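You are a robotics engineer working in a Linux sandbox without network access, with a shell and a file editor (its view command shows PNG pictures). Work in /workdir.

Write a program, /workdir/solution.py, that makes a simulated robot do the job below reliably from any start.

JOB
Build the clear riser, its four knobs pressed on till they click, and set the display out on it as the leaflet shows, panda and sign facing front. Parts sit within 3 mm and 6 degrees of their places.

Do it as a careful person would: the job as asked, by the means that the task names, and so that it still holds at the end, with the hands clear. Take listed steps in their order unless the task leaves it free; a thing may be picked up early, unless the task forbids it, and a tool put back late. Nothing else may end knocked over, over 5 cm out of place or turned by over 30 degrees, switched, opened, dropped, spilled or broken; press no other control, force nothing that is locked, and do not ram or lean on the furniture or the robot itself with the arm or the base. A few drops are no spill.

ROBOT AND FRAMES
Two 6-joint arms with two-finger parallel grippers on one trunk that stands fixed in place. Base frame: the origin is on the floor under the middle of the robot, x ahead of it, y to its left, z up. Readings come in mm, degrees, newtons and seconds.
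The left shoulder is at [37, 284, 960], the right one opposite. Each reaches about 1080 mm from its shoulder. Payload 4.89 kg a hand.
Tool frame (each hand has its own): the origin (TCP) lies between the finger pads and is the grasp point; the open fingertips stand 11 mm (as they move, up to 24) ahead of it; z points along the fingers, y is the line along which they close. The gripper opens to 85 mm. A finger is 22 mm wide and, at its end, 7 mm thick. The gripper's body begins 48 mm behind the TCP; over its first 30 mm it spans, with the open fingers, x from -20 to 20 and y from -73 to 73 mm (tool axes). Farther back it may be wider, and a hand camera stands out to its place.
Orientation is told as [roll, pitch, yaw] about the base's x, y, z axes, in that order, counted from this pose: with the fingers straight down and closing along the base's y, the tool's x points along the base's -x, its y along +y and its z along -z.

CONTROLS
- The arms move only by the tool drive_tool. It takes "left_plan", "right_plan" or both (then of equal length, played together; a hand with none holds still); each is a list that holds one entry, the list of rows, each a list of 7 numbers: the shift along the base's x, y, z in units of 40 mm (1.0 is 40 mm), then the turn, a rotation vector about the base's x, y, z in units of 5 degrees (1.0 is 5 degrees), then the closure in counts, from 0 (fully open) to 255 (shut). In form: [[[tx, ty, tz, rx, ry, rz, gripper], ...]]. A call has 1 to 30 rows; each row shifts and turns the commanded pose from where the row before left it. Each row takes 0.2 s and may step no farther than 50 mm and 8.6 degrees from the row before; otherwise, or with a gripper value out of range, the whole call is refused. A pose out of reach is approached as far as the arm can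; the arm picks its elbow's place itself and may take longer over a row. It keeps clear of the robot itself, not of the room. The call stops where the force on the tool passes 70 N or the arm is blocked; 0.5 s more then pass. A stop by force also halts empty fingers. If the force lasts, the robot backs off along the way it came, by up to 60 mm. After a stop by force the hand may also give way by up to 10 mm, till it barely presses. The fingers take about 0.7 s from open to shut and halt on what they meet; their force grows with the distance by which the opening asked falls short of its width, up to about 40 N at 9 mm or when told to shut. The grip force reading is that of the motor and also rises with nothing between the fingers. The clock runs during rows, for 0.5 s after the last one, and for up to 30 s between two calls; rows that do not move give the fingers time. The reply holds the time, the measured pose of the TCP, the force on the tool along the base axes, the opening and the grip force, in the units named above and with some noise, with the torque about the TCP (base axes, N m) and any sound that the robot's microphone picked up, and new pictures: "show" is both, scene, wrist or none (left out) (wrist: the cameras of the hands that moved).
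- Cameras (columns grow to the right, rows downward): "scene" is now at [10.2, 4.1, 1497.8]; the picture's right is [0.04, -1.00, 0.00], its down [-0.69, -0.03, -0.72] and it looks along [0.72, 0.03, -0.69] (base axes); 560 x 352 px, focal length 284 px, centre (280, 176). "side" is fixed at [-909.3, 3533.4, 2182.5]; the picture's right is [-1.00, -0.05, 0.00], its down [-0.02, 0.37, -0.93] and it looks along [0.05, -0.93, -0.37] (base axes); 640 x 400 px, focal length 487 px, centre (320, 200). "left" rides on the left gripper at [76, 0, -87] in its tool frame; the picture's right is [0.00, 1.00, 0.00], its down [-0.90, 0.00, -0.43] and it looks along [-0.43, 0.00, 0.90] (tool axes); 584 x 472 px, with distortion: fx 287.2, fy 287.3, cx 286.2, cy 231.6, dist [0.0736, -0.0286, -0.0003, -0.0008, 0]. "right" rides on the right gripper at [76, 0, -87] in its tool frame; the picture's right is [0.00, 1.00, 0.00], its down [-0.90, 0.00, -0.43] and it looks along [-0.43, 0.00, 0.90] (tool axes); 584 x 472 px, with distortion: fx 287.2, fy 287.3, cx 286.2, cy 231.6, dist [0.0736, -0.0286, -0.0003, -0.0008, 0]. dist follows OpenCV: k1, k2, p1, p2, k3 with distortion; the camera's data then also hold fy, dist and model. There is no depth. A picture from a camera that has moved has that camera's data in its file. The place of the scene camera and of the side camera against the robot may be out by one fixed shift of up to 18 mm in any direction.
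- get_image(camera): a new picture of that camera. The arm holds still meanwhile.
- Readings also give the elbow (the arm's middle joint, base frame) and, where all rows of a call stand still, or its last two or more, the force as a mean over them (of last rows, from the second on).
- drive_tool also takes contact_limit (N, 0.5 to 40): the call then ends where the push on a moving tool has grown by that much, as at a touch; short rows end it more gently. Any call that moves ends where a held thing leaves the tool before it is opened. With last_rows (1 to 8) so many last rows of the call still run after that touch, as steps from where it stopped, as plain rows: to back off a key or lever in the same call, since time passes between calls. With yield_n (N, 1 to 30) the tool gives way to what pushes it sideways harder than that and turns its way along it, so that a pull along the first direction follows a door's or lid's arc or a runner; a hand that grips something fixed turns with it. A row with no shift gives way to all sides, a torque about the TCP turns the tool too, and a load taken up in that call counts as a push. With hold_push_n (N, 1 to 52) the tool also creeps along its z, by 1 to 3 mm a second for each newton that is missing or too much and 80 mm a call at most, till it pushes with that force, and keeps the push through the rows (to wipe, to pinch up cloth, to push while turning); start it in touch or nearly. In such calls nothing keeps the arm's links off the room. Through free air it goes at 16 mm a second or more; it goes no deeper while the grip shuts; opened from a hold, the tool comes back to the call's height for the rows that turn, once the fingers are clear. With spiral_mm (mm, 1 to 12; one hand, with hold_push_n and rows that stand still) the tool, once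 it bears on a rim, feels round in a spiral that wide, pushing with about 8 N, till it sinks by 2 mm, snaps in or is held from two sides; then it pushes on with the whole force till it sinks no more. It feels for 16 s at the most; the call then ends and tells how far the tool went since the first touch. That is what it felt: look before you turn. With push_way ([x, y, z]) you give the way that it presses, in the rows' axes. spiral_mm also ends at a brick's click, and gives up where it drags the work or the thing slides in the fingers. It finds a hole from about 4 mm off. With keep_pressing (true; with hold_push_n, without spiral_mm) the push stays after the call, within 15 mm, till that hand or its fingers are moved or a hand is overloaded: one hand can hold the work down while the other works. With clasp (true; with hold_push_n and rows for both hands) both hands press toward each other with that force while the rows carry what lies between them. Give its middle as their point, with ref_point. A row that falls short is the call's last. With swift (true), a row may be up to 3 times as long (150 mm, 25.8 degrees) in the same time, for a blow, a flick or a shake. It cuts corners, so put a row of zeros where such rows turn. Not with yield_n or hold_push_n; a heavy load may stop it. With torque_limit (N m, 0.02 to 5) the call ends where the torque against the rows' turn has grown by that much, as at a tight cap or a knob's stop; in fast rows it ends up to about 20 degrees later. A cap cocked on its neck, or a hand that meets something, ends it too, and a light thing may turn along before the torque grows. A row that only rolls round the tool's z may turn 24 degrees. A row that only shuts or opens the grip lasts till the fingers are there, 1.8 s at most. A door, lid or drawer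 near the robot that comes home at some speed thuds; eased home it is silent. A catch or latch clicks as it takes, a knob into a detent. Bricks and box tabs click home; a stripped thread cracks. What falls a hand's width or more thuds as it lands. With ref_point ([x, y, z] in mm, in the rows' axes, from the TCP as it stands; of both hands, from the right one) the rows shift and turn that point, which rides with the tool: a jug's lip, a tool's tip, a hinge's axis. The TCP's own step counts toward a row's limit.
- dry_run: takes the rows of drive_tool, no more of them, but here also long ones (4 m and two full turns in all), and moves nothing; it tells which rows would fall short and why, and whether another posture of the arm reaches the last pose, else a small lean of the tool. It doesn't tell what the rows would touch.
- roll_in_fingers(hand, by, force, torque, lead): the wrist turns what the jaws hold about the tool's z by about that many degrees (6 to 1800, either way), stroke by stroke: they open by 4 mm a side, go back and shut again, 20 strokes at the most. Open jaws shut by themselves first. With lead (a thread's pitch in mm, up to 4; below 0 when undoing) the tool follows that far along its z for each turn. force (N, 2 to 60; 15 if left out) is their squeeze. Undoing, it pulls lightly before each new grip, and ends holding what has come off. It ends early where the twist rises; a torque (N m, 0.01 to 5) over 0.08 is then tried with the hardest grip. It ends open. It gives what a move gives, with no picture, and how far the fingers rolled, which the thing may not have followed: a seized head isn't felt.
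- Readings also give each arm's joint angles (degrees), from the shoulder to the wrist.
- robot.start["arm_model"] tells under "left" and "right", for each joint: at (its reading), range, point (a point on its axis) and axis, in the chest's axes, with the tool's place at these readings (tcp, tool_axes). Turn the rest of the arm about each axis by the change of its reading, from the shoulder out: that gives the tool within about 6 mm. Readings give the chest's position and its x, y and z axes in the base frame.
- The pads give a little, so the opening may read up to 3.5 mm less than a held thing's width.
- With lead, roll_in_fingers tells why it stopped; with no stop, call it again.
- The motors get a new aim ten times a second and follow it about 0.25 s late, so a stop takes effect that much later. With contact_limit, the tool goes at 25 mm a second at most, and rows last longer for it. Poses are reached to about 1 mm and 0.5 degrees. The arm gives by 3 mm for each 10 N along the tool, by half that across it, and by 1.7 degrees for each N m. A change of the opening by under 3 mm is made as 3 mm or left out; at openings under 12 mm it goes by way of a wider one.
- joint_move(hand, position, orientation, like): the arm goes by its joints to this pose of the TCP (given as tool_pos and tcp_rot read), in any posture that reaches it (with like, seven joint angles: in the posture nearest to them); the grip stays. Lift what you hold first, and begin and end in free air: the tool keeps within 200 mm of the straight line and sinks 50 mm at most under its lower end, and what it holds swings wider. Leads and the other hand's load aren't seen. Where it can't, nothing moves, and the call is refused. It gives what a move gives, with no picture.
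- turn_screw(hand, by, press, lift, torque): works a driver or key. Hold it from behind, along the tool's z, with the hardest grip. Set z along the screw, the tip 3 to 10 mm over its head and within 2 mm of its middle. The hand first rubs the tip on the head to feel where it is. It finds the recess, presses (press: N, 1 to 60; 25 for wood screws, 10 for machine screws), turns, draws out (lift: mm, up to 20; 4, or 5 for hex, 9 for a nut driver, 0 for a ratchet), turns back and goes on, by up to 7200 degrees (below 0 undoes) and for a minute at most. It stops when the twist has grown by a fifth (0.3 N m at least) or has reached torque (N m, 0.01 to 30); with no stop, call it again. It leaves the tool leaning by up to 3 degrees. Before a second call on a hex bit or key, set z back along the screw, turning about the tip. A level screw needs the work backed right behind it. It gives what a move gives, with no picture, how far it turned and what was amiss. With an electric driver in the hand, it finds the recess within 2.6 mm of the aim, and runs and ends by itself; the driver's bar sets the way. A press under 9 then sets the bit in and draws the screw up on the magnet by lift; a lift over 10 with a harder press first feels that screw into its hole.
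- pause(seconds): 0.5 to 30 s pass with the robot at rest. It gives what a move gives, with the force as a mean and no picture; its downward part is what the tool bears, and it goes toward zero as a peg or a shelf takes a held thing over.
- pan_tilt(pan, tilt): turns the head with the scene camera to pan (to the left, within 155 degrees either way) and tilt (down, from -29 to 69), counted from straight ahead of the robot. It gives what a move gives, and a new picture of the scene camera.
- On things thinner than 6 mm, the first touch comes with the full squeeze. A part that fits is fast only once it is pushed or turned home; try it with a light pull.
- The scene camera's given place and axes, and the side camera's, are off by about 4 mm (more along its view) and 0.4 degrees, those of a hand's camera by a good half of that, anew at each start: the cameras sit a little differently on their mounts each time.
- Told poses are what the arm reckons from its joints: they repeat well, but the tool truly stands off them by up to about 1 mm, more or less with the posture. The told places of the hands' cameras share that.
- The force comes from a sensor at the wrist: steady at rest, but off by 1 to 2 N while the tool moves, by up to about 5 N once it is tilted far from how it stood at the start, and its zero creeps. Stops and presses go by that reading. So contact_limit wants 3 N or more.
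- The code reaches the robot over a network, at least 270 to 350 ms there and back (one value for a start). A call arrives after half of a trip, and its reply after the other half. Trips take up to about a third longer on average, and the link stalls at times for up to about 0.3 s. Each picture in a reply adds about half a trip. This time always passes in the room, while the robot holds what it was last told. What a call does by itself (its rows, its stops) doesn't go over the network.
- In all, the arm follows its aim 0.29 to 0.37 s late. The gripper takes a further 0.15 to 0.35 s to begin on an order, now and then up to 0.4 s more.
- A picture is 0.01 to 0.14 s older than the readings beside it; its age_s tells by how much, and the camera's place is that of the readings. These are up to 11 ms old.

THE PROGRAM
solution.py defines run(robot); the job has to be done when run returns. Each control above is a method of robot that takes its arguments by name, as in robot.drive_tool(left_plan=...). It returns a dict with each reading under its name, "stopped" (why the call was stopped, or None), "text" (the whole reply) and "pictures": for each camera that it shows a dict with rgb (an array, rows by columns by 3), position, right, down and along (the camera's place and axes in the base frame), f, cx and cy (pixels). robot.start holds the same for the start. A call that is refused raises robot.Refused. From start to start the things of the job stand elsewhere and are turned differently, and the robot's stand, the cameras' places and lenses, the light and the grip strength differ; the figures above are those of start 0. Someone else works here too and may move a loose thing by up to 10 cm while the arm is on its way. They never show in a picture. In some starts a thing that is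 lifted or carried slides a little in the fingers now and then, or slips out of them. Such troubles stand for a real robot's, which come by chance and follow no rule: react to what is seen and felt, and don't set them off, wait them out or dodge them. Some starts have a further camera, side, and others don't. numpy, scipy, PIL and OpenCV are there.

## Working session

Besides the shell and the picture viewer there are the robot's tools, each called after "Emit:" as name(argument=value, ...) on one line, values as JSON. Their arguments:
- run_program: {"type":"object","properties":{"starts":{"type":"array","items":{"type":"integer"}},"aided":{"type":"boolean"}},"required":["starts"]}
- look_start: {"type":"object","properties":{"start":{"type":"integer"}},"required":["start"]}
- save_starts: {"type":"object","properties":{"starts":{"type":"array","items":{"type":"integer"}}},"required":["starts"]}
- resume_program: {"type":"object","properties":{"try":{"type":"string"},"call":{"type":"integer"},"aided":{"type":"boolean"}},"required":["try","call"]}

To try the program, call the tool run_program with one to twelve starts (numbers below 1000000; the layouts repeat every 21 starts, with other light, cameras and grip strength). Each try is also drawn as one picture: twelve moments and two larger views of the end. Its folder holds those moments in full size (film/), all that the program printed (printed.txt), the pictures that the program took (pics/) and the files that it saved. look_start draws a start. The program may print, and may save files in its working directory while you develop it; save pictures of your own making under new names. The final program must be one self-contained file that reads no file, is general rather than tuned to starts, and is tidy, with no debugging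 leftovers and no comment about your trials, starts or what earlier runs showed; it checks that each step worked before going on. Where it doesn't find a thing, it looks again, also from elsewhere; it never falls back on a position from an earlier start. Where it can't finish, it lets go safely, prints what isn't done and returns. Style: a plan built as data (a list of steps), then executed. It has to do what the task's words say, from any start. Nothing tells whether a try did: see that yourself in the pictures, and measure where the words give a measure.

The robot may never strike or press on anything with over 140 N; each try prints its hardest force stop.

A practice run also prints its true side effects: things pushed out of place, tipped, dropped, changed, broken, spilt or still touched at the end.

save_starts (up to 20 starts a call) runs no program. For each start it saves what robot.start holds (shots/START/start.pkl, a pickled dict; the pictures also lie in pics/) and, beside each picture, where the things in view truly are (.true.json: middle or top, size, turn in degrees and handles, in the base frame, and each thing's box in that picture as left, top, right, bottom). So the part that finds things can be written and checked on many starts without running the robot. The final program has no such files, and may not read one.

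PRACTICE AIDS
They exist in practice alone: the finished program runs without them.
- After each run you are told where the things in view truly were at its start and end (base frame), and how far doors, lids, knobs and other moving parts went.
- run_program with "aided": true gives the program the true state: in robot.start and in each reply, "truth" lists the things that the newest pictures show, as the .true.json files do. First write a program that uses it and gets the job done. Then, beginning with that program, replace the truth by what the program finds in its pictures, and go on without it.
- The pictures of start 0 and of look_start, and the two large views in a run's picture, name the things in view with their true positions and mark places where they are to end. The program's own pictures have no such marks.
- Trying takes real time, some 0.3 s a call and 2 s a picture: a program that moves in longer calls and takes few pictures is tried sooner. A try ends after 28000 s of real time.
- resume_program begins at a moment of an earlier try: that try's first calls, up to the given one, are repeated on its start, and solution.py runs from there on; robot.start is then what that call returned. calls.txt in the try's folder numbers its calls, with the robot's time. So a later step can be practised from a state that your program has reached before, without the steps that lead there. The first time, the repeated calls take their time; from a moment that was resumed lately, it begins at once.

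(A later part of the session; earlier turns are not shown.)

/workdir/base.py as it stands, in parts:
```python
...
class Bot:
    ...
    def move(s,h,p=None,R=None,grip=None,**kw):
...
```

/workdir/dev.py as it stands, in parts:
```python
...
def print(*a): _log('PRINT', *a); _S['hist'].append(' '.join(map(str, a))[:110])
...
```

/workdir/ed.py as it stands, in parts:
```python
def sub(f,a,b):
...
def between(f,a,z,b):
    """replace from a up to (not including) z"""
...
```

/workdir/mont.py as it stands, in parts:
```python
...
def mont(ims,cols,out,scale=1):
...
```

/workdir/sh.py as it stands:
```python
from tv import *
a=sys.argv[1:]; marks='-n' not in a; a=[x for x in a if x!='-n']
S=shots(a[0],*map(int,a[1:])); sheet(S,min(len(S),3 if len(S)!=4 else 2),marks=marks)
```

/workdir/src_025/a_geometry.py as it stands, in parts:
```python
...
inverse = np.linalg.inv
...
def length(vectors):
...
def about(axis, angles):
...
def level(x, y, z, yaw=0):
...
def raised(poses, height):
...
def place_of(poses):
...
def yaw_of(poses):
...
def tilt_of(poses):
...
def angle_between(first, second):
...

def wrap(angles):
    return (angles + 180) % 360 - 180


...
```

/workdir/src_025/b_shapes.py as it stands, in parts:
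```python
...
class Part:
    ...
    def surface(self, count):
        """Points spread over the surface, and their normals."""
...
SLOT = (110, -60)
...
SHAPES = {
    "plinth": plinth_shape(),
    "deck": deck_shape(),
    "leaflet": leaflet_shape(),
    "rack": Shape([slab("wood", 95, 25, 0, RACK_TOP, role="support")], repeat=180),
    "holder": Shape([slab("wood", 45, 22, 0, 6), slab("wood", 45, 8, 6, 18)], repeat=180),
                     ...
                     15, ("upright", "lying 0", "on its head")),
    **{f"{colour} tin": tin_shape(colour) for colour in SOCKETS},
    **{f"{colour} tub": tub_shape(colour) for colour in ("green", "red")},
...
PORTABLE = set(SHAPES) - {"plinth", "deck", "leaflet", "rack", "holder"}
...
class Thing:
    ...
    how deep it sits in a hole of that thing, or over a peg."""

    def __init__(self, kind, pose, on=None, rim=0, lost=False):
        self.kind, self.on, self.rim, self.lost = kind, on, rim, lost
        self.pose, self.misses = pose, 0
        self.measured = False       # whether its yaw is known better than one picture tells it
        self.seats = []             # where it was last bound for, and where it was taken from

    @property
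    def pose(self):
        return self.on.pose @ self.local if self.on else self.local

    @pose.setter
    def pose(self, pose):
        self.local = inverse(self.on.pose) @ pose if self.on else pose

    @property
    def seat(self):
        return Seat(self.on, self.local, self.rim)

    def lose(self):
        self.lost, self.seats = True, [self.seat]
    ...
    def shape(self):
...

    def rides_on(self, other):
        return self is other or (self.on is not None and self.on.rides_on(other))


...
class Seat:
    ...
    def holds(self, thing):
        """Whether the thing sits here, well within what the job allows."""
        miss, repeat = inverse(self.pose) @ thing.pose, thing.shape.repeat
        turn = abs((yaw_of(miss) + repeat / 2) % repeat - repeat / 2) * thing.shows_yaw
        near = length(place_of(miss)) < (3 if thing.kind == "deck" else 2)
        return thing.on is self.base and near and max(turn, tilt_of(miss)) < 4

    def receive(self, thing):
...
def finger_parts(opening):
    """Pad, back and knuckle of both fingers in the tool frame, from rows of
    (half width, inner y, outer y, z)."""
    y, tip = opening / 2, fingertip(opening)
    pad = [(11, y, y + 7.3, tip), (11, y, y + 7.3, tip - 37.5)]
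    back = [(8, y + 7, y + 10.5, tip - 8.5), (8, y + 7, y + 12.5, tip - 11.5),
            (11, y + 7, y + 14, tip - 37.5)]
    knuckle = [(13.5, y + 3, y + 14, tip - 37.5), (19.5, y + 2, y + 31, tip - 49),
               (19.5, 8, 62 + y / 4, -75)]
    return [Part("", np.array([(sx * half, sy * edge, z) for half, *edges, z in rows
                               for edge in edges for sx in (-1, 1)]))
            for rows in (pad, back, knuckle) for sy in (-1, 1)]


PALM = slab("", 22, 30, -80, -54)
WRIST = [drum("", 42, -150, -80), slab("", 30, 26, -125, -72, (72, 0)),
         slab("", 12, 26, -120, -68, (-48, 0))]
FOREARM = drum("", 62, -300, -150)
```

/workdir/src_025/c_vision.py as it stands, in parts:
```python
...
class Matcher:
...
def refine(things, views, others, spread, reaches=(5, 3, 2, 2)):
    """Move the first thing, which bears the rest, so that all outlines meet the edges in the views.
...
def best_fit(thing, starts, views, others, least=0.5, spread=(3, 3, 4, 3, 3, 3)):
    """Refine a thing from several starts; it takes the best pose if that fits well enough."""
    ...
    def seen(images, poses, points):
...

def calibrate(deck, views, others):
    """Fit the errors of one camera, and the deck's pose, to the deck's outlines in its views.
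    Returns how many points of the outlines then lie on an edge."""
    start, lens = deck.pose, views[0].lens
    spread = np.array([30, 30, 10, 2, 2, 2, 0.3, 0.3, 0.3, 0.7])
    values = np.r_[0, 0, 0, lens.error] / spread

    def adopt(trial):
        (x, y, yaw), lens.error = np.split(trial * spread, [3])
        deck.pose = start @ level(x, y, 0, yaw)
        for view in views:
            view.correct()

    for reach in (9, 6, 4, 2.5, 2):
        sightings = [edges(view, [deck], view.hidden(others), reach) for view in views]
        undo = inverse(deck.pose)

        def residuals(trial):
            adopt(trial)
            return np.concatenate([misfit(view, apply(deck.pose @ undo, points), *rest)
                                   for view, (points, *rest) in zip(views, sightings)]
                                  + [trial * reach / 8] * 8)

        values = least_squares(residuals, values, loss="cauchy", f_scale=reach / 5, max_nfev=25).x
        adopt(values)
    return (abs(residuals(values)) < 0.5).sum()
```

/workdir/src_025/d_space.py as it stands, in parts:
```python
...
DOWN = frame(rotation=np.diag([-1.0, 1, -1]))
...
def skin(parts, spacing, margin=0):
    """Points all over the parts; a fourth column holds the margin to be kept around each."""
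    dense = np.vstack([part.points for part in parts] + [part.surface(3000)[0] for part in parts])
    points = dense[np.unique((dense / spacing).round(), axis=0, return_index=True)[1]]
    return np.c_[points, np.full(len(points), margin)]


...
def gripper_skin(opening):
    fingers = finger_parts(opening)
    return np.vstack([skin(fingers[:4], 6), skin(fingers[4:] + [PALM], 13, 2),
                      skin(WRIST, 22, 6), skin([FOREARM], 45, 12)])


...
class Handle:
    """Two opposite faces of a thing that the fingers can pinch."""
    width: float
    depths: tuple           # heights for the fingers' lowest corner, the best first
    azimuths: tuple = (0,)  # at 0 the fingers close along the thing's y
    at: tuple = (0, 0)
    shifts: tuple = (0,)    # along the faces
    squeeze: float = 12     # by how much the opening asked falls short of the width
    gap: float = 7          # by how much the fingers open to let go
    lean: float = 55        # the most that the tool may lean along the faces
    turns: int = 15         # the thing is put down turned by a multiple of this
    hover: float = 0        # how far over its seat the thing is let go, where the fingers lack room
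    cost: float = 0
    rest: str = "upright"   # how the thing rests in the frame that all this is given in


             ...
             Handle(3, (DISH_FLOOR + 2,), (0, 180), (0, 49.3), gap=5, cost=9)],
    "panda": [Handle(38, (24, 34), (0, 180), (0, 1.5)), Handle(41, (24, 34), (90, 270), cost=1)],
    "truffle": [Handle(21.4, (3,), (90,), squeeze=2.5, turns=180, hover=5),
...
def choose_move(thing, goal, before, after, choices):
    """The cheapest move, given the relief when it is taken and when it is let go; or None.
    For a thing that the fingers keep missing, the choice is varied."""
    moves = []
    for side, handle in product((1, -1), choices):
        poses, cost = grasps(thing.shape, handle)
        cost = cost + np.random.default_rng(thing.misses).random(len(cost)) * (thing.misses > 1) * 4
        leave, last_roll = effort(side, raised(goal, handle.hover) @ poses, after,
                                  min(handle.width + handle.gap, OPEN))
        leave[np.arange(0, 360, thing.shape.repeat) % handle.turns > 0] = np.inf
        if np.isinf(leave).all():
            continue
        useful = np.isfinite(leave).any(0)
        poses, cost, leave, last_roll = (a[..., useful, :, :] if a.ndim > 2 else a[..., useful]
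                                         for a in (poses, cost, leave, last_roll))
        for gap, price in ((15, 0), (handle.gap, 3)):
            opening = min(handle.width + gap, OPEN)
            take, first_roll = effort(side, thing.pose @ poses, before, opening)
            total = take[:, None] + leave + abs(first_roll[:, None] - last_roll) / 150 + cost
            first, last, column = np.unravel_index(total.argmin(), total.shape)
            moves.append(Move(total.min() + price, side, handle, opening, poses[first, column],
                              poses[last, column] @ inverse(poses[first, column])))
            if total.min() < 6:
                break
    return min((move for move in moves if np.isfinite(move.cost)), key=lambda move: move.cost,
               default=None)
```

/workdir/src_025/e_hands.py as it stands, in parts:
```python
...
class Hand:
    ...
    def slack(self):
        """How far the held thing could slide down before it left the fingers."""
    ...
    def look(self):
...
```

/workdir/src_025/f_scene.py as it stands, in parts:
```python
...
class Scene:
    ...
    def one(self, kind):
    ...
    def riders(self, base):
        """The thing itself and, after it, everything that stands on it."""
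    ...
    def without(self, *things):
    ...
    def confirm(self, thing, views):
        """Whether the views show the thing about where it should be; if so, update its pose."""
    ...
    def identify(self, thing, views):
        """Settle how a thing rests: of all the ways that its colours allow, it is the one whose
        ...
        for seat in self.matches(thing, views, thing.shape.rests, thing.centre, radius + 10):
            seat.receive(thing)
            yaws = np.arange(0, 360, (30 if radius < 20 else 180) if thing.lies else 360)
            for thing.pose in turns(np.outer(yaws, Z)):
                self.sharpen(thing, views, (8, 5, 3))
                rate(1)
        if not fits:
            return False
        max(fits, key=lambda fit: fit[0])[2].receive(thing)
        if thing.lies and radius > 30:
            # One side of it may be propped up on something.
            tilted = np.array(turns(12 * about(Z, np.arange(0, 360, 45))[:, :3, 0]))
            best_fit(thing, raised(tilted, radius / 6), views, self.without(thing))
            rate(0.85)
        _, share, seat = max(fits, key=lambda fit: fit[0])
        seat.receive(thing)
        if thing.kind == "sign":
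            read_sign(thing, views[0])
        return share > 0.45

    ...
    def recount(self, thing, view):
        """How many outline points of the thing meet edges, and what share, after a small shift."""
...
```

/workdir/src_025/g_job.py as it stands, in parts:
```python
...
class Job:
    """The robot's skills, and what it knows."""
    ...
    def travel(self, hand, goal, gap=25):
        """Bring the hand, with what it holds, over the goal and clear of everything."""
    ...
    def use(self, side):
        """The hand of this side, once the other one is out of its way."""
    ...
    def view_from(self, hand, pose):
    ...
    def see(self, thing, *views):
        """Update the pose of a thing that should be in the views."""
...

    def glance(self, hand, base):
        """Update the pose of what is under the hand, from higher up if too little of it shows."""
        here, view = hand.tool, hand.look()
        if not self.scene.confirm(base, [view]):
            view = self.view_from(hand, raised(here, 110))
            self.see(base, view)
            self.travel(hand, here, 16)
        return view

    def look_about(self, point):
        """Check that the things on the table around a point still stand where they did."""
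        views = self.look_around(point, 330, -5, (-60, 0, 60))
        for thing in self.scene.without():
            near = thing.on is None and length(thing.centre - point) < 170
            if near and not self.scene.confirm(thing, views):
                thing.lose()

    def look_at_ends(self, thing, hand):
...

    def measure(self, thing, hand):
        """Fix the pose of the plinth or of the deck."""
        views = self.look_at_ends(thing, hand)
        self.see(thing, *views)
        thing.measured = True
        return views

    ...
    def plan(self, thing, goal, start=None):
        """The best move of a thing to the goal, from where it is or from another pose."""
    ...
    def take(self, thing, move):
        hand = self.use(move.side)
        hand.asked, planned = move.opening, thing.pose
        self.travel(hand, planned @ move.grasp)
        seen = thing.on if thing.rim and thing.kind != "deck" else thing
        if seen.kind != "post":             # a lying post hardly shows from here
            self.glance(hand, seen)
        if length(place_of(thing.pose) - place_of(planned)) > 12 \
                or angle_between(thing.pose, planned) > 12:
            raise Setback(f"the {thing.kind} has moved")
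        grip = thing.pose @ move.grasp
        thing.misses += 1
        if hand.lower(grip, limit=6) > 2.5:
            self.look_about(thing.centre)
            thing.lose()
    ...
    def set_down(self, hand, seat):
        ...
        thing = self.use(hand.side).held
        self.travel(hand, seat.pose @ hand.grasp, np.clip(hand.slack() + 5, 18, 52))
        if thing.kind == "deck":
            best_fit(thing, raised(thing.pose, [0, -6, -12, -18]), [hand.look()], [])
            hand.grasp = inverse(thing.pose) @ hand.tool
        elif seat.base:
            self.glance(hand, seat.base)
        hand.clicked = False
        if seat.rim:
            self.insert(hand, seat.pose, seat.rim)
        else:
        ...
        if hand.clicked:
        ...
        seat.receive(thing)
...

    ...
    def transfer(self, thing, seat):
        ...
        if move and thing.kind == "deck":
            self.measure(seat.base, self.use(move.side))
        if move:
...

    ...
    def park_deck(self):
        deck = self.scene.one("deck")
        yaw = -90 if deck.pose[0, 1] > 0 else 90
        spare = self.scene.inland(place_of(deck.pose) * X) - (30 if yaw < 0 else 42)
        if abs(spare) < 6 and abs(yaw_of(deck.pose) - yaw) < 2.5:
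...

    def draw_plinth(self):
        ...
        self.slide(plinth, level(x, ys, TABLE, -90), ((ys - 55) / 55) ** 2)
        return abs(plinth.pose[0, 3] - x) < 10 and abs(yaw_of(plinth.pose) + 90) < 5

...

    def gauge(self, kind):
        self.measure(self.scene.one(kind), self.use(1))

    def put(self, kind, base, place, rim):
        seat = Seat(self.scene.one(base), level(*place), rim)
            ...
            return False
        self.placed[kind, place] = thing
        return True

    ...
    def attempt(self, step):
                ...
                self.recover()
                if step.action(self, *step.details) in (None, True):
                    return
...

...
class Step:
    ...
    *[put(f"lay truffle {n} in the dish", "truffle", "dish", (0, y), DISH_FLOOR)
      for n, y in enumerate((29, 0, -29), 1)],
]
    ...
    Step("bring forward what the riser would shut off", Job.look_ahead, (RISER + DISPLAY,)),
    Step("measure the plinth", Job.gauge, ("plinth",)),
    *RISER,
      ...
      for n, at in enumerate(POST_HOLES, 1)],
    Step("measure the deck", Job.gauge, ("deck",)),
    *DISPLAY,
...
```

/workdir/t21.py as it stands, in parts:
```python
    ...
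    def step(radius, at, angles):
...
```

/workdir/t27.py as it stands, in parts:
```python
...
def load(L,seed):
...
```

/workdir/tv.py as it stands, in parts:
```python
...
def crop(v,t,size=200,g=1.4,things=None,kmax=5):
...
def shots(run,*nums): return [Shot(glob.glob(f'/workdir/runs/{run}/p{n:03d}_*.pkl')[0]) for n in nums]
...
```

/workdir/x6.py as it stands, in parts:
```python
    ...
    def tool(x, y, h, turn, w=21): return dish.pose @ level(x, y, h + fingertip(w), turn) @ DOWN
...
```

View /workdir/v/a.png

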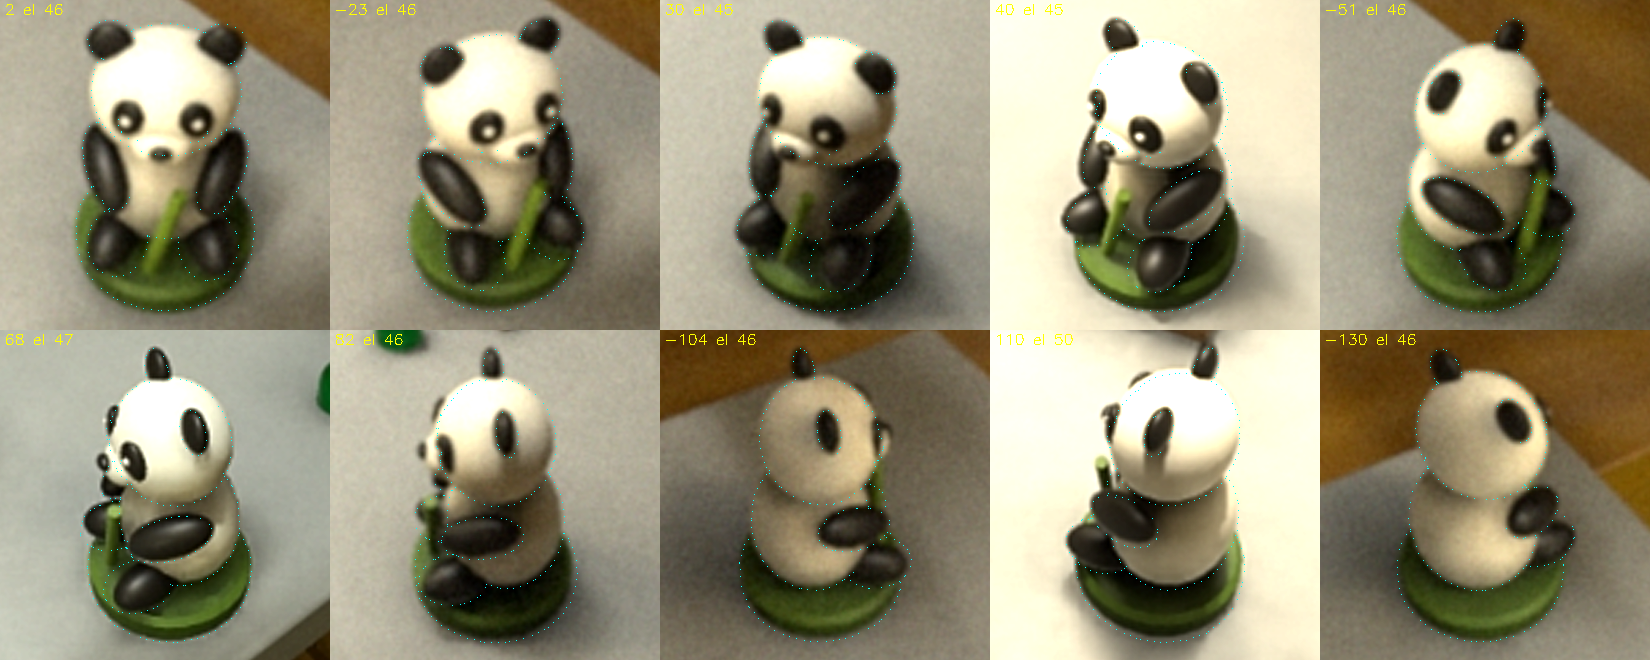

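```bash
cd /workdir && awk '/STEP stand the sign/{p=1} p' runs/025_start67/log.txt | cut -c1-230 | grep -v refine | head -48; python - <<'E'
import pickle
T=pickle.load(open('/workdir/runs/025_start67/endtruth.pkl','rb'))
print([(o['name'],o['centre'],o['yaw'],o['tilt']) for o in T if 'sign' in o['name'] or 'plinth' in o['name']])
E
```

```text
 338.9 STEP stand the sign in its slot call 123
 338.9   plan sign upright [ 660.8 -199.9  746. ] -> [742.5  -1.3 760. ] R c0.9 w4 o19 | lean 0 roll -57 spare 287 | lean 0 roll -69 spare 122 0.2s
 344.9   #124 l 20 d [-170.   572.3  149.9] g 190  -> [630.0, 519.2, 1059.5] F [0.4, 0.8, 0.2] w 21.7 0.1 
 349.7   #125 r 17 d [  31.4  319.6 -204.1] g 198  -> [660.1, -199.7, 855.6] F [0.0, 1.7, -0.5] w 18.6 0.1 
 349.7   look p041_take_r 
 349.7   confirm sign in holder True n 308 share 0.65 like 0.55 [ 660.7 -201.4  740. ] 65.2 no truth
 351.7   #127 r 2 d [ 0.6 -1.7  0. ] g 198  -> [661.3, -201.8, 855.6] F [0.2, 1.7, 0.1] w 18.6 0.0 
 355.7   #128 r 15 d [ -0.6   0.4 -67.2] g 198 {'contact_limit': 6} -> [661.7, -201.4, 788.2] F [0.2, 1.9, 0.3] w 18.6 0.0 
 358.1   #129 r 4 d [0. 0. 0.] g 255  -> [661.7, -201.4, 788.2] F [0.0, 2.1, 0.3] w 4.2 35.8 
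 361.4   #130 r 21 d [ 80.8 200.6  73.2] g 255  -> [700.9, -104.2, 855.0] F [-0.1, 1.8, -0.3] w 0.0 32.3 stopped in row 12: the held thing left the tool; the commanded pose is now the measured one
 361.4 PRINT stand the sign in its slot: the sign slipped out of the fingers; trying again
 363.6   #131 r 6 d [ 0.   0.  67.1] g 255  -> [700.6, -104.2, 921.8] F [-0.2, 2.1, -0.3] w 0.0 32.3 
 370.5   #132 r 24 d [-41.8  72.2  21.7] g 0  -> [658.4, -32.2, 944.0] F [0.6, 1.4, -0.4] w 85.1 0.0 
 370.5   look p042_lookouts_r 
 374.4   #134 r 12 d [-41.6 -72.5  -0.5] g 0  -> [617.5, -105.5, 943.4] F [0.2, 2.2, 0.4] w 85.1 0.1 
 374.4   look p043_lookouts_r 
 378.4   #136 r 12 d [ 41.3 -71.9   0.1] g 0  -> [658.8, -177.4, 943.0] F [-0.2, 1.7, 0.2] w 85.1 0.0 
 378.4   look p044_lookouts_r 
 378.4   discover sign True upright like 0.79 [ 700.2 -121.9  740. ] 76.5 no truth 0.7s
 386.6   #138 r 30 d [ 70.8 106.5 -65.9] g 0  -> [728.6, -70.6, 877.3] F [0.6, 2.5, -0.8] w 85.1 0.1 
 386.6   look p045_examine_r 
 391.3   #140 r 16 d [-73.6 -13.5  -0.2] g 0  -> [655.9, -83.4, 877.1] F [-0.6, 1.5, 0.3] w 85.1 0.1 
 391.3   look p046_examine_r 
 396.1   #142 r 16 d [ -0.9 -76.4  -0. ] g 0  -> [655.1, -160.8, 876.8] F [-0.7, 1.3, 0.7] w 85.1 0.0 
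 396.1   look p047_examine_r 
 400.8   #144 r 16 d [ 74.5 -12.2   0.3] g 0  -> [728.8, -172.5, 877.1] F [-0.4, 2.1, 0.6] w 85.1 0.1 
 400.8   look p048_examine_r 
 400.8   identify sign False upright [ 698.4 -122.6  740. ] -106.5 err [ 2.4  2.4 -9. ] yaw 0.5 tilt 0.0/15 1.1s
 400.8   discover sign True upright like 0.80 [ 697.  -129.8  740. ] 80.6 err [ 1.  -4.8 -9. ] yaw -172.4 tilt 0.0/15 0.5s
 410.0   #146 r 30 d [-1.9 74.9 -0. ] g 0  -> [725.9, -97.3, 877.3] F [-0.1, 1.8, 0.0] w 85.1 0.1 
 412.6   #147 r 8 d [-0.5 18.7  0. ] g 0  -> [725.8, -78.3, 876.8] F [0.7, 2.3, -0.6] w 85.1 0.0 
 412.6   look p049_examine_r 
 417.3   #149 r 16 d [-73.9 -13.7   0.3] g 0  -> [650.9, -90.9, 877.4] F [-0.4, 1.8, -0.1] w 85.1 0.0 
 417.3   look p050_examine_r 
 422.0   #151 r 16 d [  1.  -76.8  -0.3] g 0  -> [652.3, -168.3, 877.0] F [-1.1, 1.6, 0.4] w 85.1 0.0 
 422.0   look p051_examine_r 
 426.7   #153 r 16 d [ 74.1 -12.5   0.1] g 0  -> [726.6, -180.0, 877.3] F [0.2, 1.9, 0.3] w 85.1 0.0 
 426.7   look p052_examine_r 
 426.7   identify sign False upright [ 698.9 -122.4  740. ] -106.1 err [ 2.9  2.6 -9. ] yaw 0.9 tilt 0.0/15 1.1s
 426.7   discover sign True upright like 0.79 [ 698.1 -123.2  740. ] -99.3 err [ 2.1  1.8 -9. ] yaw 7.7 tilt 0.0/15 0.5s
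 435.9   #155 r 30 d [ 0.7 86.3 -0.2] g 0  -> [726.7, -93.7, 876.6] F [0.1, 1.8, -0.4] w 85.1 0.1 
 438.5   #156 r 8 d [ 0.2 21.6  0. ] g 0  -> [726.2, -71.6, 876.6] F [0.9, 2.1, -0.6] w 85.1 0.1 
 438.5   look p053_examine_r 
 443.3   #158 r 16 d [-73.3 -13.7   0.5] g 0  -> [653.2, -84.6, 877.5] F [-0.6, 1.8, 0.2] w 85.1 0.0 
 443.3   look p054_examine_r 
 448.0   #160 r 16 d [ -0.3 -76.4  -0.4] g 0  -> [653.7, -161.7, 876.9] F [-0.8, 1.7, 0.7] w 85.1 0.0 
 448.0   look p055_examine_r 
 452.7   #162 r 16 d [ 73.8 -12.5   0.2] g 0  -> [727.6, -173.6, 876.7] F [0.2, 2.4, -0.1] w 85.1 0.1 
[('riser plinth', [801.0, 111.0, 756.0], -89.0, 0), ('cocoa sign', [696.0, -125.0, 779.0], -107.0, 15)]
```

```bash
cd /workdir && python sh.py 025_start67 43 45 46 47 48 41 -n; grep -c "" runs/025_start67/log.txt; grep "identify" runs/025_start67/log.txt | cut -c1-150 | head -8
```

```text
558
 400.8   identify sign False upright [ 698.4 -122.6  740. ] -106.5 err [ 2.4  2.4 -9. ] yaw 0.5 tilt 0.0/15 1.1s
 426.7   identify sign False upright [ 698.9 -122.4  740. ] -106.1 err [ 2.9  2.6 -9. ] yaw 0.9 tilt 0.0/15 1.1s
 452.7   identify sign False upright [ 701.4 -133.3  740. ] 87.2 err [ 5.4 -8.3 -9. ] yaw -165.8 tilt 0.0/15 1.1s
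 503.5   identify sign False upright [ 699.2 -123.   740. ] -105.5 no truth 1.2s
 530.1   identify sign False upright [ 696.7 -123.2  740. ] -108.2 no truth 1.1s
 556.5   identify sign False upright [ 699.4 -123.1  740. ] -105.1 no truth 1.2s
 600.7   identify sign False lying 180 [710.9 -98.1 779.5] -26.6 no truth 1.9s
 627.5   identify sign False lying 180 [710.9 -99.7 779.5] -27.7 no truth 2.0s
```

View /workdir/v/a.png

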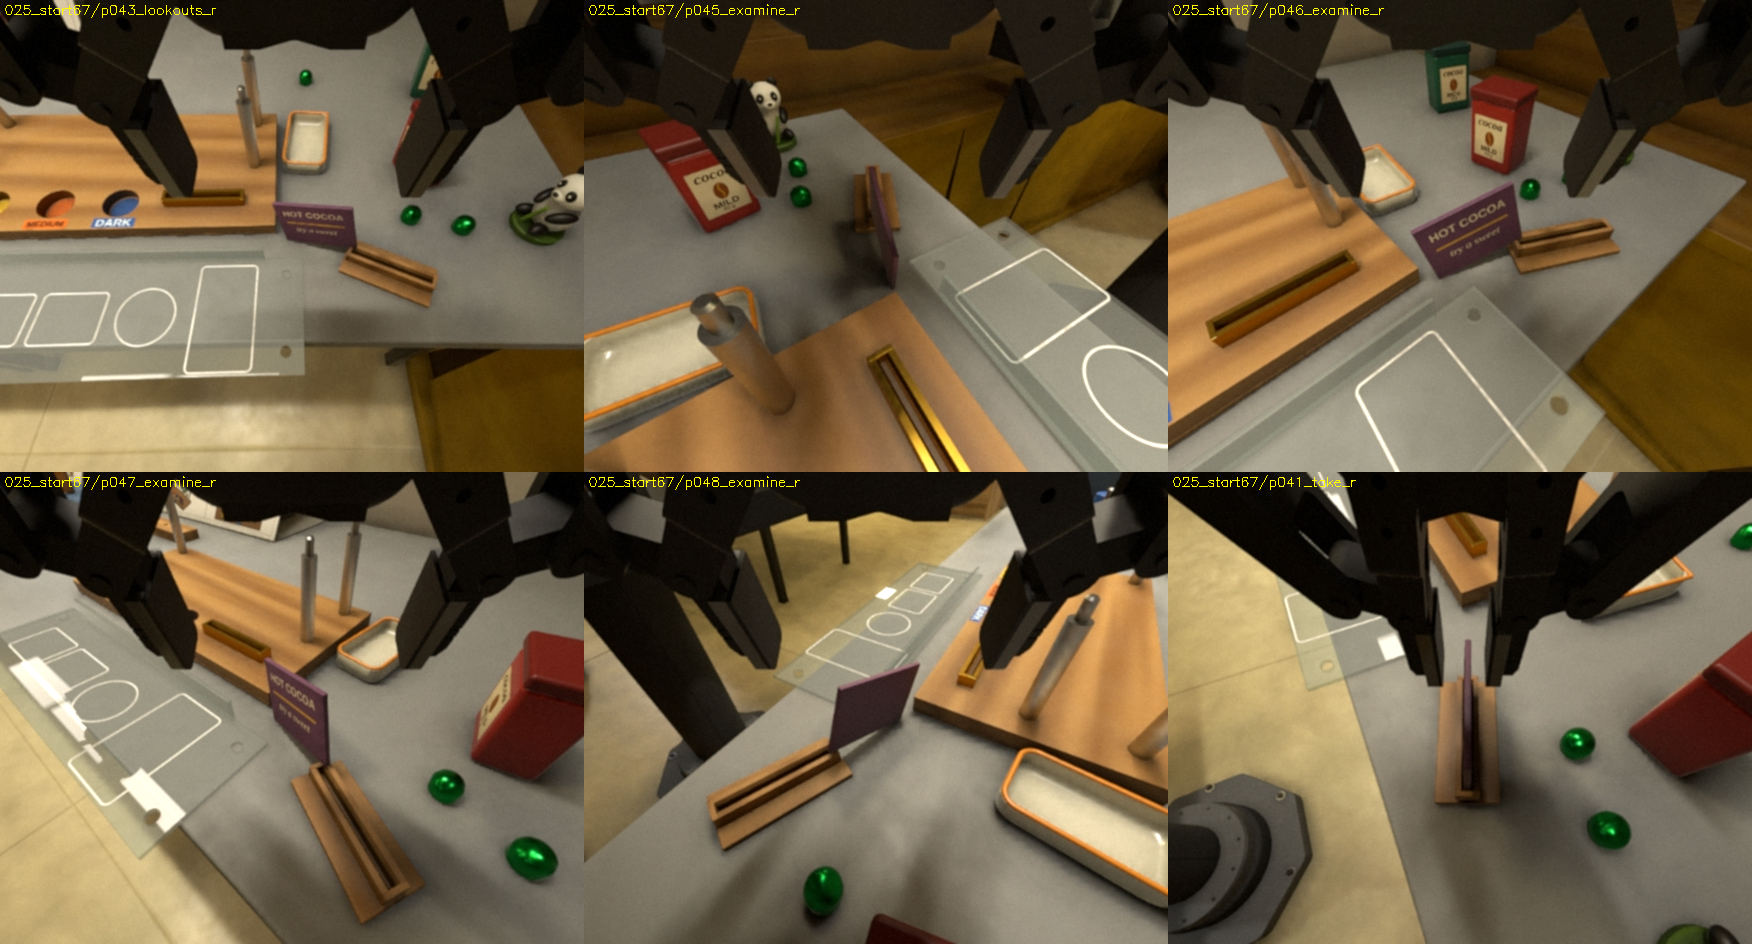

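```bash
cd /workdir && cat t40.py; python t40.py 2>&1 | tail -70; cat x8.py
```

```text
from tv import *
import re
for d in sorted(glob.glob('runs/02[45]_start*')):
    L=open(d+'/log.txt').read().split('\n'); step=None; o=[]
    for i,l in enumerate(L):
        m=re.search('STEP lay truffle (\d)',l)
        if 'STEP' in l: step=m and m[1]
        m=re.search(r'look (p\d+_set_down_.) held',l)
        if m and step:
            s=Shot(f'{d}/{m[1]}.pkl'); 
            rel=[k for k in range(i,min(i+6,len(L))) if ' 4 d [0. 0. 0.]' in L[k]]; chk=[k for k in range(i,min(i+9,len(L))) if '_check_' in L[k]]
            if not rel or not chk or not s.handle: continue
            tool=s.tool.copy(); tool[:3,3]=np.array(re.search(r'-> \[(.*?)\]',L[rel[0]])[1].split(','),float); F=re.search(r'F \[(.*?)\]',L[rel[0]])[1].split(',')[2]
            exp=(tool@inverse(s.grasp))[:3,3]; c=Shot(glob.glob(d+'/'+re.search(r'p\d+',L[chk[0]])[0]+'_*')[0])
            T=[t for t in c.truth if 'truffle' in t['name']]; D=[t for t in c.truth if 'dish' in t['name']]
            if not T or not D: continue
            t=min(T,key=lambda t:length(t['centre']-exp)); e=t['centre'][:2]-exp[:2]; r=t['centre'][:2]-np.array(D[0]['centre'][:2])
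            print(d[5:],step,'d%s h%s az%s'%(s.handle['depths'],s.handle['hover'],s.handle['azimuths']),'lean %2.0f'%tilt_of(tool@DOWN),'z %.1f'%exp[2],'F',F,'moved',e,'in dish',r,'aim',exp[:2]-D[0]['centre'][:2],'tilt',t.get('tilt',0))
/workdir/t40.py:6: SyntaxWarning: invalid escape sequence '\d'
  m=re.search('STEP lay truffle (\d)',l)
024_start45 1 d(3,) h5 az(90,) lean  0 z 859.5 F  1.2 moved [-1.8 -1.4] in dish [27.  0.] aim [28.8  1.4] tilt 0
024_start45 2 d(3,) h5 az(90,) lean 15 z 859.8 F  1.9 moved [0.6 0.1] in dish [0. 1.] aim [-0.6  0.9] tilt 0
024_start45 3 d(3,) h5 az(90,) lean  0 z 859.3 F  0.6 moved [ 1.1 -0.6] in dish [-28.   0.] aim [-29.1   0.6] tilt 0
024_start48 1 d(3,) h5 az(90,) lean  0 z 859.4 F  0.8 moved [ 0.6 -0.3] in dish [-29.   1.] aim [-29.6   1.3] tilt 0
024_start48 2 d(3,) h5 az(90,) lean  0 z 859.3 F  1.4 moved [ 0.4 -0.2] in dish [0. 0.] aim [-0.4  0.2] tilt 0
024_start48 3 d(3,) h5 az(90,) lean  0 z 860.2 F  3.1 moved [0.9 0.2] in dish [30.  1.] aim [29.1  0.8] tilt 0
024_start53 1 d(3,) h5 az(90,) lean  0 z 860.1 F  1.9 moved [-0.  -0.3] in dish [-29.   0.] aim [-29.    0.3] tilt 0
024_start53 2 d(3,) h5 az(90,) lean 35 z 859.7 F  0.1 moved [-0.7  0.1] in dish [-1.  0.] aim [-0.3 -0.1] tilt 0
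024_start53 3 d(3,) h5 az(90,) lean  0 z 859.9 F  1.7 moved [-0.4  1.3] in dish [29.  2.] aim [29.4  0.7] tilt 0
024_start55 1 d(3,) h5 az(90,) lean  0 z 859.5 F  -0.3 moved [-0.7 -0.2] in dish [-30.   0.] aim [-29.3   0.2] tilt 0
024_start55 2 d(3,) h5 az(90,) lean  0 z 860.1 F  2.4 moved [1.1 0.3] in dish [1. 1.] aim [-0.1  0.7] tilt 0
024_start55 3 d(3,) h5 az(90,) lean  0 z 859.7 F  1.4 moved [0.6 0.4] in dish [30.  1.] aim [29.4  0.6] tilt 0
024_start57 1 d(3,) h5 az(90,) lean  0 z 860.9 F  4.0 moved [-1.1 -1.2] in dish [-29.  -1.] aim [-27.9   0.2] tilt 0
024_start57 2 d(3,) h5 az(90,) lean  0 z 859.5 F  1.4 moved [-0.7 -0.7] in dish [0. 0.] aim [0.7 0.7] tilt 0
024_start57 3 d(3,) h5 az(90,) lean  5 z 859.6 F  1.8 moved [-0.6 -0.6] in dish [29.  0.] aim [29.6  0.6] tilt 0
024_start61 1 d(3,) h5 az(90,) lean  0 z 859.9 F  0.9 moved [-0.8  0.5] in dish [-29.   0.] aim [-28.2  -0.5] tilt 0
024_start61 2 d(3,) h5 az(90,) lean  5 z 860.2 F  0.4 moved [-0.6 -0.3] in dish [0. 1.] aim [0.6 1.3] tilt 0
024_start61 3 d(3,) h5 az(90,) lean 25 z 859.6 F  0.6 moved [0.9 0.7] in dish [30.  2.] aim [29.1  1.3] tilt 0
025_start63 1 d(3,) h5 az(90,) lean  0 z 859.7 F  1.0 moved [ 4. -1.] in dish [-24.  -1.] aim [-28.  -0.] tilt 0
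025_start64 1 d(3,) h5 az(90,) lean 10 z 859.4 F  0.8 moved [ 0.4 -0.6] in dish [-29.   0.] aim [-29.4   0.6] tilt 0
025_start64 2 d(3,) h5 az(90,) lean  0 z 860.0 F  2.3 moved [ 1.3 -0.9] in dish [1. 1.] aim [-0.3  1.9] tilt 0
025_start64 3 d(3,) h5 az(90,) lean  0 z 860.1 F  3.0 moved [ 1.  -0.5] in dish [29.  1.] aim [28.   1.5] tilt 0
025_start65 1 d(3,) h5 az(90,) lean  0 z 860.0 F  1.0 moved [0.1 0.4] in dish [-29.   0.] aim [-29.1  -0.4] tilt 0
025_start65 2 d(3,) h5 az(90,) lean  0 z 859.6 F  1.3 moved [0.5 0.8] in dish [0. 1.] aim [-0.5  0.2] tilt 0
025_start65 3 d(3,) h5 az(90,) lean  0 z 859.7 F  1.2 moved [ 0.8 -1.1] in dish [29. -1.] aim [28.2  0.1] tilt 0
025_start68 1 d(3,) h5 az(90,) lean  0 z 859.4 F  0.6 moved [ 0.8 -0.4] in dish [-29.   1.] aim [-29.8   1.4] tilt 0
025_start68 2 d(3,) h5 az(90,) lean 20 z 858.9 F  0.1 moved [ 1.4 -0.8] in dish [0. 1.] aim [-1.4  1.8] tilt 0
025_start68 3 d(3,) h5 az(90,) lean 16 z 859.3 F  0.3 moved [ 0.7 -0.3] in dish [29.  2.] aim [28.3  2.3] tilt 0
025_start70 1 d(3,) h5 az(90,) lean  0 z 858.9 F  1.0 moved [0.3 1.5] in dish [29.  0.] aim [28.7 -1.5] tilt 0
025_start70 2 d(3,) h5 az(90,) lean  0 z 859.8 F  1.9 moved [0.4 0. ] in dish [ 2. -1.] aim [ 1.6 -1. ] tilt 0
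025_start70 3 d(3,) h5 az(90,) lean 15 z 859.2 F  0.1 moved [-0.4  0.7] in dish [-29.  -1.] aim [-28.6  -1.7] tilt 0
025_start71 1 d(3,) h5 az(90,) lean  0 z 860.0 F  2.0 moved [-1.5 -0.2] in dish [-30.  -1.] aim [-28.5  -0.8] tilt 0
025_start71 2 d(3,) h5 az(90,) lean  0 z 859.3 F  1.2 moved [0.7 1.2] in dish [0. 1.] aim [-0.7 -0.2] tilt 0
025_start71 3 d(3,) h5 az(90,) lean  0 z 859.3 F  1.9 moved [0.4 1. ] in dish [29.  2.] aim [28.6  1. ] tilt 0
025_start72 1 d(3,) h5 az(90,) lean  0 z 859.4 F  1.7 moved [-1.3 -1.3] in dish [-31.  -1.] aim [-29.7   0.3] tilt 0
025_start72 1 d(7.5,) h0.5 az(90,) lean 15 z 855.0 F  2.4 moved [-0.3 -0.2] in dish [-31.  -1.] aim [-30.7  -0.8] tilt 0
025_start72 2 d(3,) h5 az(90,) lean  5 z 859.9 F  3.2 moved [0.3 1.4] in dish [0. 1.] aim [-0.3 -0.4] tilt 0
025_start72 3 d(3,) h5 az(90,) lean 10 z 859.5 F  0.9 moved [-0.3  1.5] in dish [29.  2.] aim [29.3  0.5] tilt 0
025_start73 1 d(3,) h5 az(90,) lean 40 z 859.7 F  3.5 moved [-0.1 -0.3] in dish [-34.   0.] aim [-33.9   0.3] tilt 0
025_start77 1 d(3,) h5 az(90,) lean  5 z 859.9 F  2.5 moved [-1.1  0.5] in dish [-29.   1.] aim [-27.9   0.5] tilt 0
025_start77 2 d(3,) h5 az(90,) lean  0 z 859.5 F  0.7 moved [ 0.2 -0. ] in dish [0. 0.] aim [-0.2  0. ] tilt 0
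025_start77 3 d(3,) h5 az(90,) lean 25 z 859.0 F  -0.3 moved [ 0.7 -0.9] in dish [30.  0.] aim [29.3  0.9] tilt 0
025_start81 1 d(3,) h5 az(90,) lean 15 z 859.7 F  1.6 moved [2.6 1.4] in dish [-27.   1.] aim [-29.6  -0.4] tilt 0
025_start81 1 d(7.5,) h0.5 az(90,) lean 35 z 854.3 F  0.0 moved [-0.3 -0.1] in dish [-28.  -2.] aim [-27.7  -1.9] tilt 0
025_start81 2 d(3,) h5 az(90,) lean  5 z 860.7 F  4.1 moved [ 0.5 -0.6] in dish [1. 1.] aim [0.5 1.6] tilt 0
025_start81 3 d(3,) h5 az(90,) lean 10 z 859.0 F  1.3 moved [0.6 0.3] in dish [29.  2.] aim [28.4  1.7] tilt 0

def _extra(job, robot):
    hand=job.use(-1); t=min(job.scene.all('truffle'),key=lambda t:length(t.centre-place_of(hand.tool)))
    for depth,hover,sq,lean in ((9,1,2.5,0),(9,1,2.5,0),(9,1,2.5,30),(10.5,1,2.5,0),(10.5,1,2.5,30),(12,1,2.5,0),(12,1,2.5,30),(13.5,1,2.5,0),(9,1,2.5,45),(7,3,2.5,0),(7,3,2.5,0),(7,3,2.5,30)):
        h=Handle(21.4,(depth,),(90,),squeeze=sq,hover=hover); G,c=grasps(t.shape,h); P=(t.pose@G).reshape(-1,4,4)
        k=np.argmin(angle_between(P,tool_pose((0,0,0),(0,-lean,0)))); m=Move(0,-1,h,36,G.reshape(-1,4,4)[k],frame())
        try:
            job.take(t,m); p0=t.pose; here=hand.tool; w0=hand.opening
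            hand.go([raised(here,30),frame((0,60,30))@here,frame((0,-30,30))@here,raised(here,30)],20); hand.look(); e=_err(t); w1=hand.opening
            hand.lower(raised(here,hover),10); p0=t.pose; t.pose=level(*p0[:2,3],TABLE,0); job.release(hand); job.scene.confirm(t,[hand.look()])
            _log('PRINT test',depth,hover,lean,'w',w0,w1,'held',e,'moved',place_of(t.pose)-place_of(p0),_err(t))
        except Setback as s:
            _log('PRINT test',depth,lean,s); job.recover()
    return True
```

```bash
cd /workdir && cat ed.py && python - <<'E'
from ed import *
# finger model
sub('b','''    back = [(8, y + 7, y + 10.5, tip - 8.5), (8, y + 7, y + 12.5, tip - 11.5),
            (11, y + 7, y + 14, tip - 37.5)]''','''    back = [(8, y + 7, y + 11, tip - 6), (8, y + 7, y + 12.7, tip - 8),
            (11, y + 7, y + 14, tip - 37.5)]''')
sub('d','''    dense = np.vstack([part.points for part in parts] + [part.surface(3000)[0] for part in parts])
    points = dense[np.unique((dense / spacing).round(), axis=0, return_index=True)[1]]
''','''    dense = np.vstack([part.points for part in parts] + [part.surface(3000)[0] for part in parts])
    points = dense[np.unique((dense / spacing).round(), axis=0, return_index=True)[1]]
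''')
sub('d','''    return np.vstack([skin(fingers[:4], 6), skin(fingers[4:] + [PALM], 13, 2),
                      skin(WRIST, 22, 6), skin([FOREARM], 45, 12)])''','''    corners = np.vstack([part.points * (across, 1, 1) for part in fingers[:4] for across in (0, 1)])
    return np.vstack([np.pad(corners, ((0, 0), (0, 1))), skin(fingers[:4], 6),
                      skin(fingers[4:] + [PALM], 13, 2), skin(WRIST, 22, 6), skin([FOREARM], 45, 12)])''')
# handles
sub('d','''    turns: int = 15         # the thing is put down turned by a multiple of this
''','')
sub('d','''        leave[np.arange(0, 360, thing.shape.repeat) % handle.turns > 0] = np.inf
''','')
between('d','''    "panda": [Handle(38''','''    **{f"{colour} tin"''','''    "panda": [Handle(42.5, (24, 28), (150, 330)), Handle(42.5, (24, 28), (30, 210), cost=1),
              Handle(42, (24, 34), (90, 270), cost=1)],     # no finger between its paws
    "truffle": [Handle(21.4, (3,), squeeze=2.5), Handle(21.4, (3,), squeeze=2.5, hover=7.5, cost=2),
                Handle(20.8, (10.5,), squeeze=3.5, lean=25, hover=0.3, cost=10)],
''')
# rigid riser
sub('b','''    def rides_on(self, other):''','''    @property
    def stack(self):
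        """The bodies that can shift on their own, from the table up to the one it belongs to."""
        return (self.on.stack if self.on else []) + ([] if self.rim else [self])

    def rides_on(self, other):''')
sub('b','''        near = length(place_of(miss)) < (3 if thing.kind == "deck" else 2)''','''        near = length(place_of(miss)) < (3 if thing.kind == "deck" or thing.misses > 1 else 2)''')
between('g','''    def glance(self''','''    def look_about(''','''    def glance(self, hand, thing):
        """Update the pose of what is under the hand, from higher up if too little of it shows."""
        here, view = hand.tool, hand.look()
        if not [self.scene.confirm(body, [view]) for body in thing.stack][-1]:
            view = self.view_from(hand, raised(here, 110))
            self.see(thing.stack[-1], view)
            self.travel(hand, here, 16)
        return view

''')
sub('g','''            near = thing.on is None and length(thing.centre - point) < 170
''','''            near = not (thing.on or thing.measured) and length(thing.centre - point) < 170
''')
between('g','''    def measure(self''','''    def calibrate(''','''    def measure(self, side=1):
        """Fix the pose of the plinth, along with all that is set in it."""
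        plinth = self.scene.one("plinth")
        views = self.look_at_ends(self.scene.one("deck") if self.scene.one("deck").on else plinth,
                                  self.use(side))
        self.see(plinth, *views)
        plinth.measured = True
        return views

''')
sub('g','''        seen = thing.on if thing.rim and thing.kind != "deck" else thing
        if seen.kind != "post":             # a lying post hardly shows from here
            self.glance(hand, seen)''','''        seen = thing.stack[-1]
        if seen.kind != "post":             # a lying post hardly shows from here
            self.glance(hand, thing)''')
sub('g','''        self.travel(hand, seat.pose @ hand.grasp, np.clip(hand.slack() + 5, 18, 52))
        if thing.kind == "deck":
            best_fit(thing, raised(thing.pose, [0, -6, -12, -18]), [hand.look()], [])
            hand.grasp = inverse(thing.pose) @ hand.tool
        elif seat.base:
            self.glance(hand, seat.base)
        hand.clicked = False
''','''        if seat.rim or not close(thing.pose, seat.pose, 8):     # else it is only slid into place
            self.travel(hand, seat.pose @ hand.grasp, np.clip(hand.slack() + 5, 18, 52))
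            if thing.kind == "deck":
                best_fit(thing, raised(thing.pose, [0, -6, -12, -18]), [hand.look()], [])
                hand.grasp = inverse(thing.pose) @ hand.tool
            elif seat.base:
                self.glance(hand, seat.base)
        hand.clicked = False
''')
sub('g','''        if length(place_of(thing.pose) - place_of(planned)) > 12 \\
                or angle_between(thing.pose, planned) > 12:
''','''        if not close(thing.pose, planned, 12):
''')
sub('a','''def wrap(angles):''','''def close(first, second, limit):
    """Whether two poses differ by less than so many mm and as many degrees."""
    return max(length(place_of(first) - place_of(second)), angle_between(first, second)) < limit


def wrap(angles):''')
sub('g','''            self.measure(seat.base, self.use(move.side))''','''            self.measure(move.side)''')
sub('g','''    def gauge(self, kind):
        self.measure(self.scene.one(kind), self.use(1))

''','')
sub('g','''        self.placed[kind, place] = thing
''','''        self.placed[kind, place], thing.measured = thing, True
''')
sub('g','''        deck = self.scene.one("deck")
        views = self.measure(deck, self.use(1 if self.hands[1].tool[1, 3] < 400 else -1))
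        for thing in self.scene.riders(deck)[1:]:''','''        views = self.measure(1 if self.hands[1].tool[1, 3] < 400 else -1)
        for thing in self.scene.riders(self.scene.one("deck"))[1:]:''')
sub('g','''Step("measure the plinth", Job.gauge, ("plinth",))''','''Step("measure the plinth", Job.measure)''')
sub('g','''Step("measure the deck", Job.gauge, ("deck",))''','''Step("measure the riser", Job.measure)''')
sub('g','''enumerate((29, 0, -29), 1)''','''enumerate((0, 29, -29), 1)''')
sub('g','''                if step.action(self, *step.details) in (None, True):''','''                if step.action(self, *step.details) is not False:''')
sub('g','''        return abs(plinth.pose[0, 3] - x) < 10 and abs(yaw_of(plinth.pose) + 90) < 5''','''        return bool(abs(plinth.pose[0, 3] - x) < 10 and abs(yaw_of(plinth.pose) + 90) < 5)''')
sub('f','''        max(fits, key=lambda fit: fit[0])[2].receive(thing)
        if thing.lies and radius > 30:
''','''        _, share, seat = max(fits, key=lambda fit: fit[0])
        seat.receive(thing)
        if thing.kind in PORTABLE and radius > 30 and (thing.lies or share < 0.5):
''')
E
cat > t47.py <<'E'
from tv import *
import dataclasses
for n in (45,49,53):
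    S=shots('025_start67',*range(n,n+4)); s=S[-1]; t=s.scene.one('sign'); t.lost=False
    print(s.scene.identify(t,[x.view for x in S]),t.rest,t.centre,yaw_of(t.pose),tilt_of(t.pose))
j=Job.__new__(Job); j.scene=s.scene
m=j.plan(t,s.scene.one('plinth').pose@level(*SLOT,20)); print(m and (m.cost,m.side,tilt_of(t.pose@m.grasp@DOWN)))
P=SHAPES['panda'].points
for az in (0,20,25,30,35,40,90):
    d=about(Z,-az)[:3,1]; h=P[P[:,2]>23]@d; print(az,h.min(),h.max(),P[P[:,2]>23][h.argmin()],P[P[:,2]>23][h.argmax()])
E
python t47.py
```

```text
def sub(f,a,b):
    f=[p for p in __import__('glob').glob('/workdir/src/%s_*.py'%f)][0] if len(f)==1 else f
    s=open(f).read(); assert s.count(a)==1,(f,s.count(a),a); open(f,'w').write(s.replace(a,b))
def between(f,a,z,b):
    """replace from a up to (not including) z"""
    f=[p for p in __import__('glob').glob('/workdir/src/%s_*.py'%f)][0] if len(f)==1 else f
    s=open(f).read(); assert s.count(a)==1,(f,s.count(a),a); i=s.index(a); j=s.index(z,i+1) if z else len(s); open(f,'w').write(s[:i]+b+s[j:])
True upright [ 695.2 -125.7  774.2] -106.77722917126626 14.978631640776342
True upright [ 695.1 -126.   774.3] -106.97932866075936 15.093825462288002
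True upright [ 695.5 -126.1  774.4] -106.28102402563147 14.678196395897398
(np.float64(2.702140854785237), -1, np.float64(9.840618113729644))
0 -17.410386286863254 20.9 [-12.6 -17.4  34.5] [ 0.  20.9 26.4]
20 -20.683170688660265 20.86021221780372 [-12.7 -17.4  32.3] [ 5.3 20.3 26.4]
25 -21.27465747196845 21.04580814905951 [-14.4 -16.7  32.8] [10.2 18.5 26.4]
30 -21.718148433413972 21.086473670974872 [-14.4 -16.7  32.8] [10.2 18.5 26.4]
35 -21.996351171504646 21.034913994304894 [-14.4 -16.7  32.8] [14.4 15.6 26.4]
40 -22.196587419414975 21.198428249342157 [-16.2 -15.4  33.5] [14.4 15.6 26.4]
90 -21.791491098800222 21.791491098800222 [-21.8  -2.4  39.1] [21.8 -2.4 39.1]
```

```bash
cd /workdir && cat > t47.py <<'E'
from tv import *
S=shots('025_start67',*range(45,49)); s=S[-1]; t=s.scene.one('sign'); t.lost=False
print(s.scene.identify(t,[x.view for x in S]),t.rest,t.centre,yaw_of(t.pose),tilt_of(t.pose),[s.scene.recount(t,x.view) for x in S])
mont([crop(x.view,t,380,g=1.6) for x in S],4,'v/a.png')
print(refine([t],[x.view for x in S],s.scene.without(t),(3,3,4,3,3,3),(8,5,3,2)),t.centre)
t.pose=raised(t.pose,5); print(refine([t],[x.view for x in S],s.scene.without(t),(3,3,4,3,3,3),(8,5,3,2)),t.centre)
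E
python t47.py
```

```text
True upright [ 695.2 -125.7  774.2] -106.77722917126626 14.978631640776342 [(np.int64(40), np.float64(0.8695652173913043)), (np.int64(84), np.float64(0.7433628318584071)), (np.int64(73), np.float64(0.7684210526315789)), (np.int64(60), np.float64(0.594059405940594))]
(np.int64(245), np.float64(0.6901408450704225)) [ 695.2 -125.8  774.3]
(np.int64(246), np.float64(0.6929577464788732)) [ 695.2 -125.8  774.3]
```

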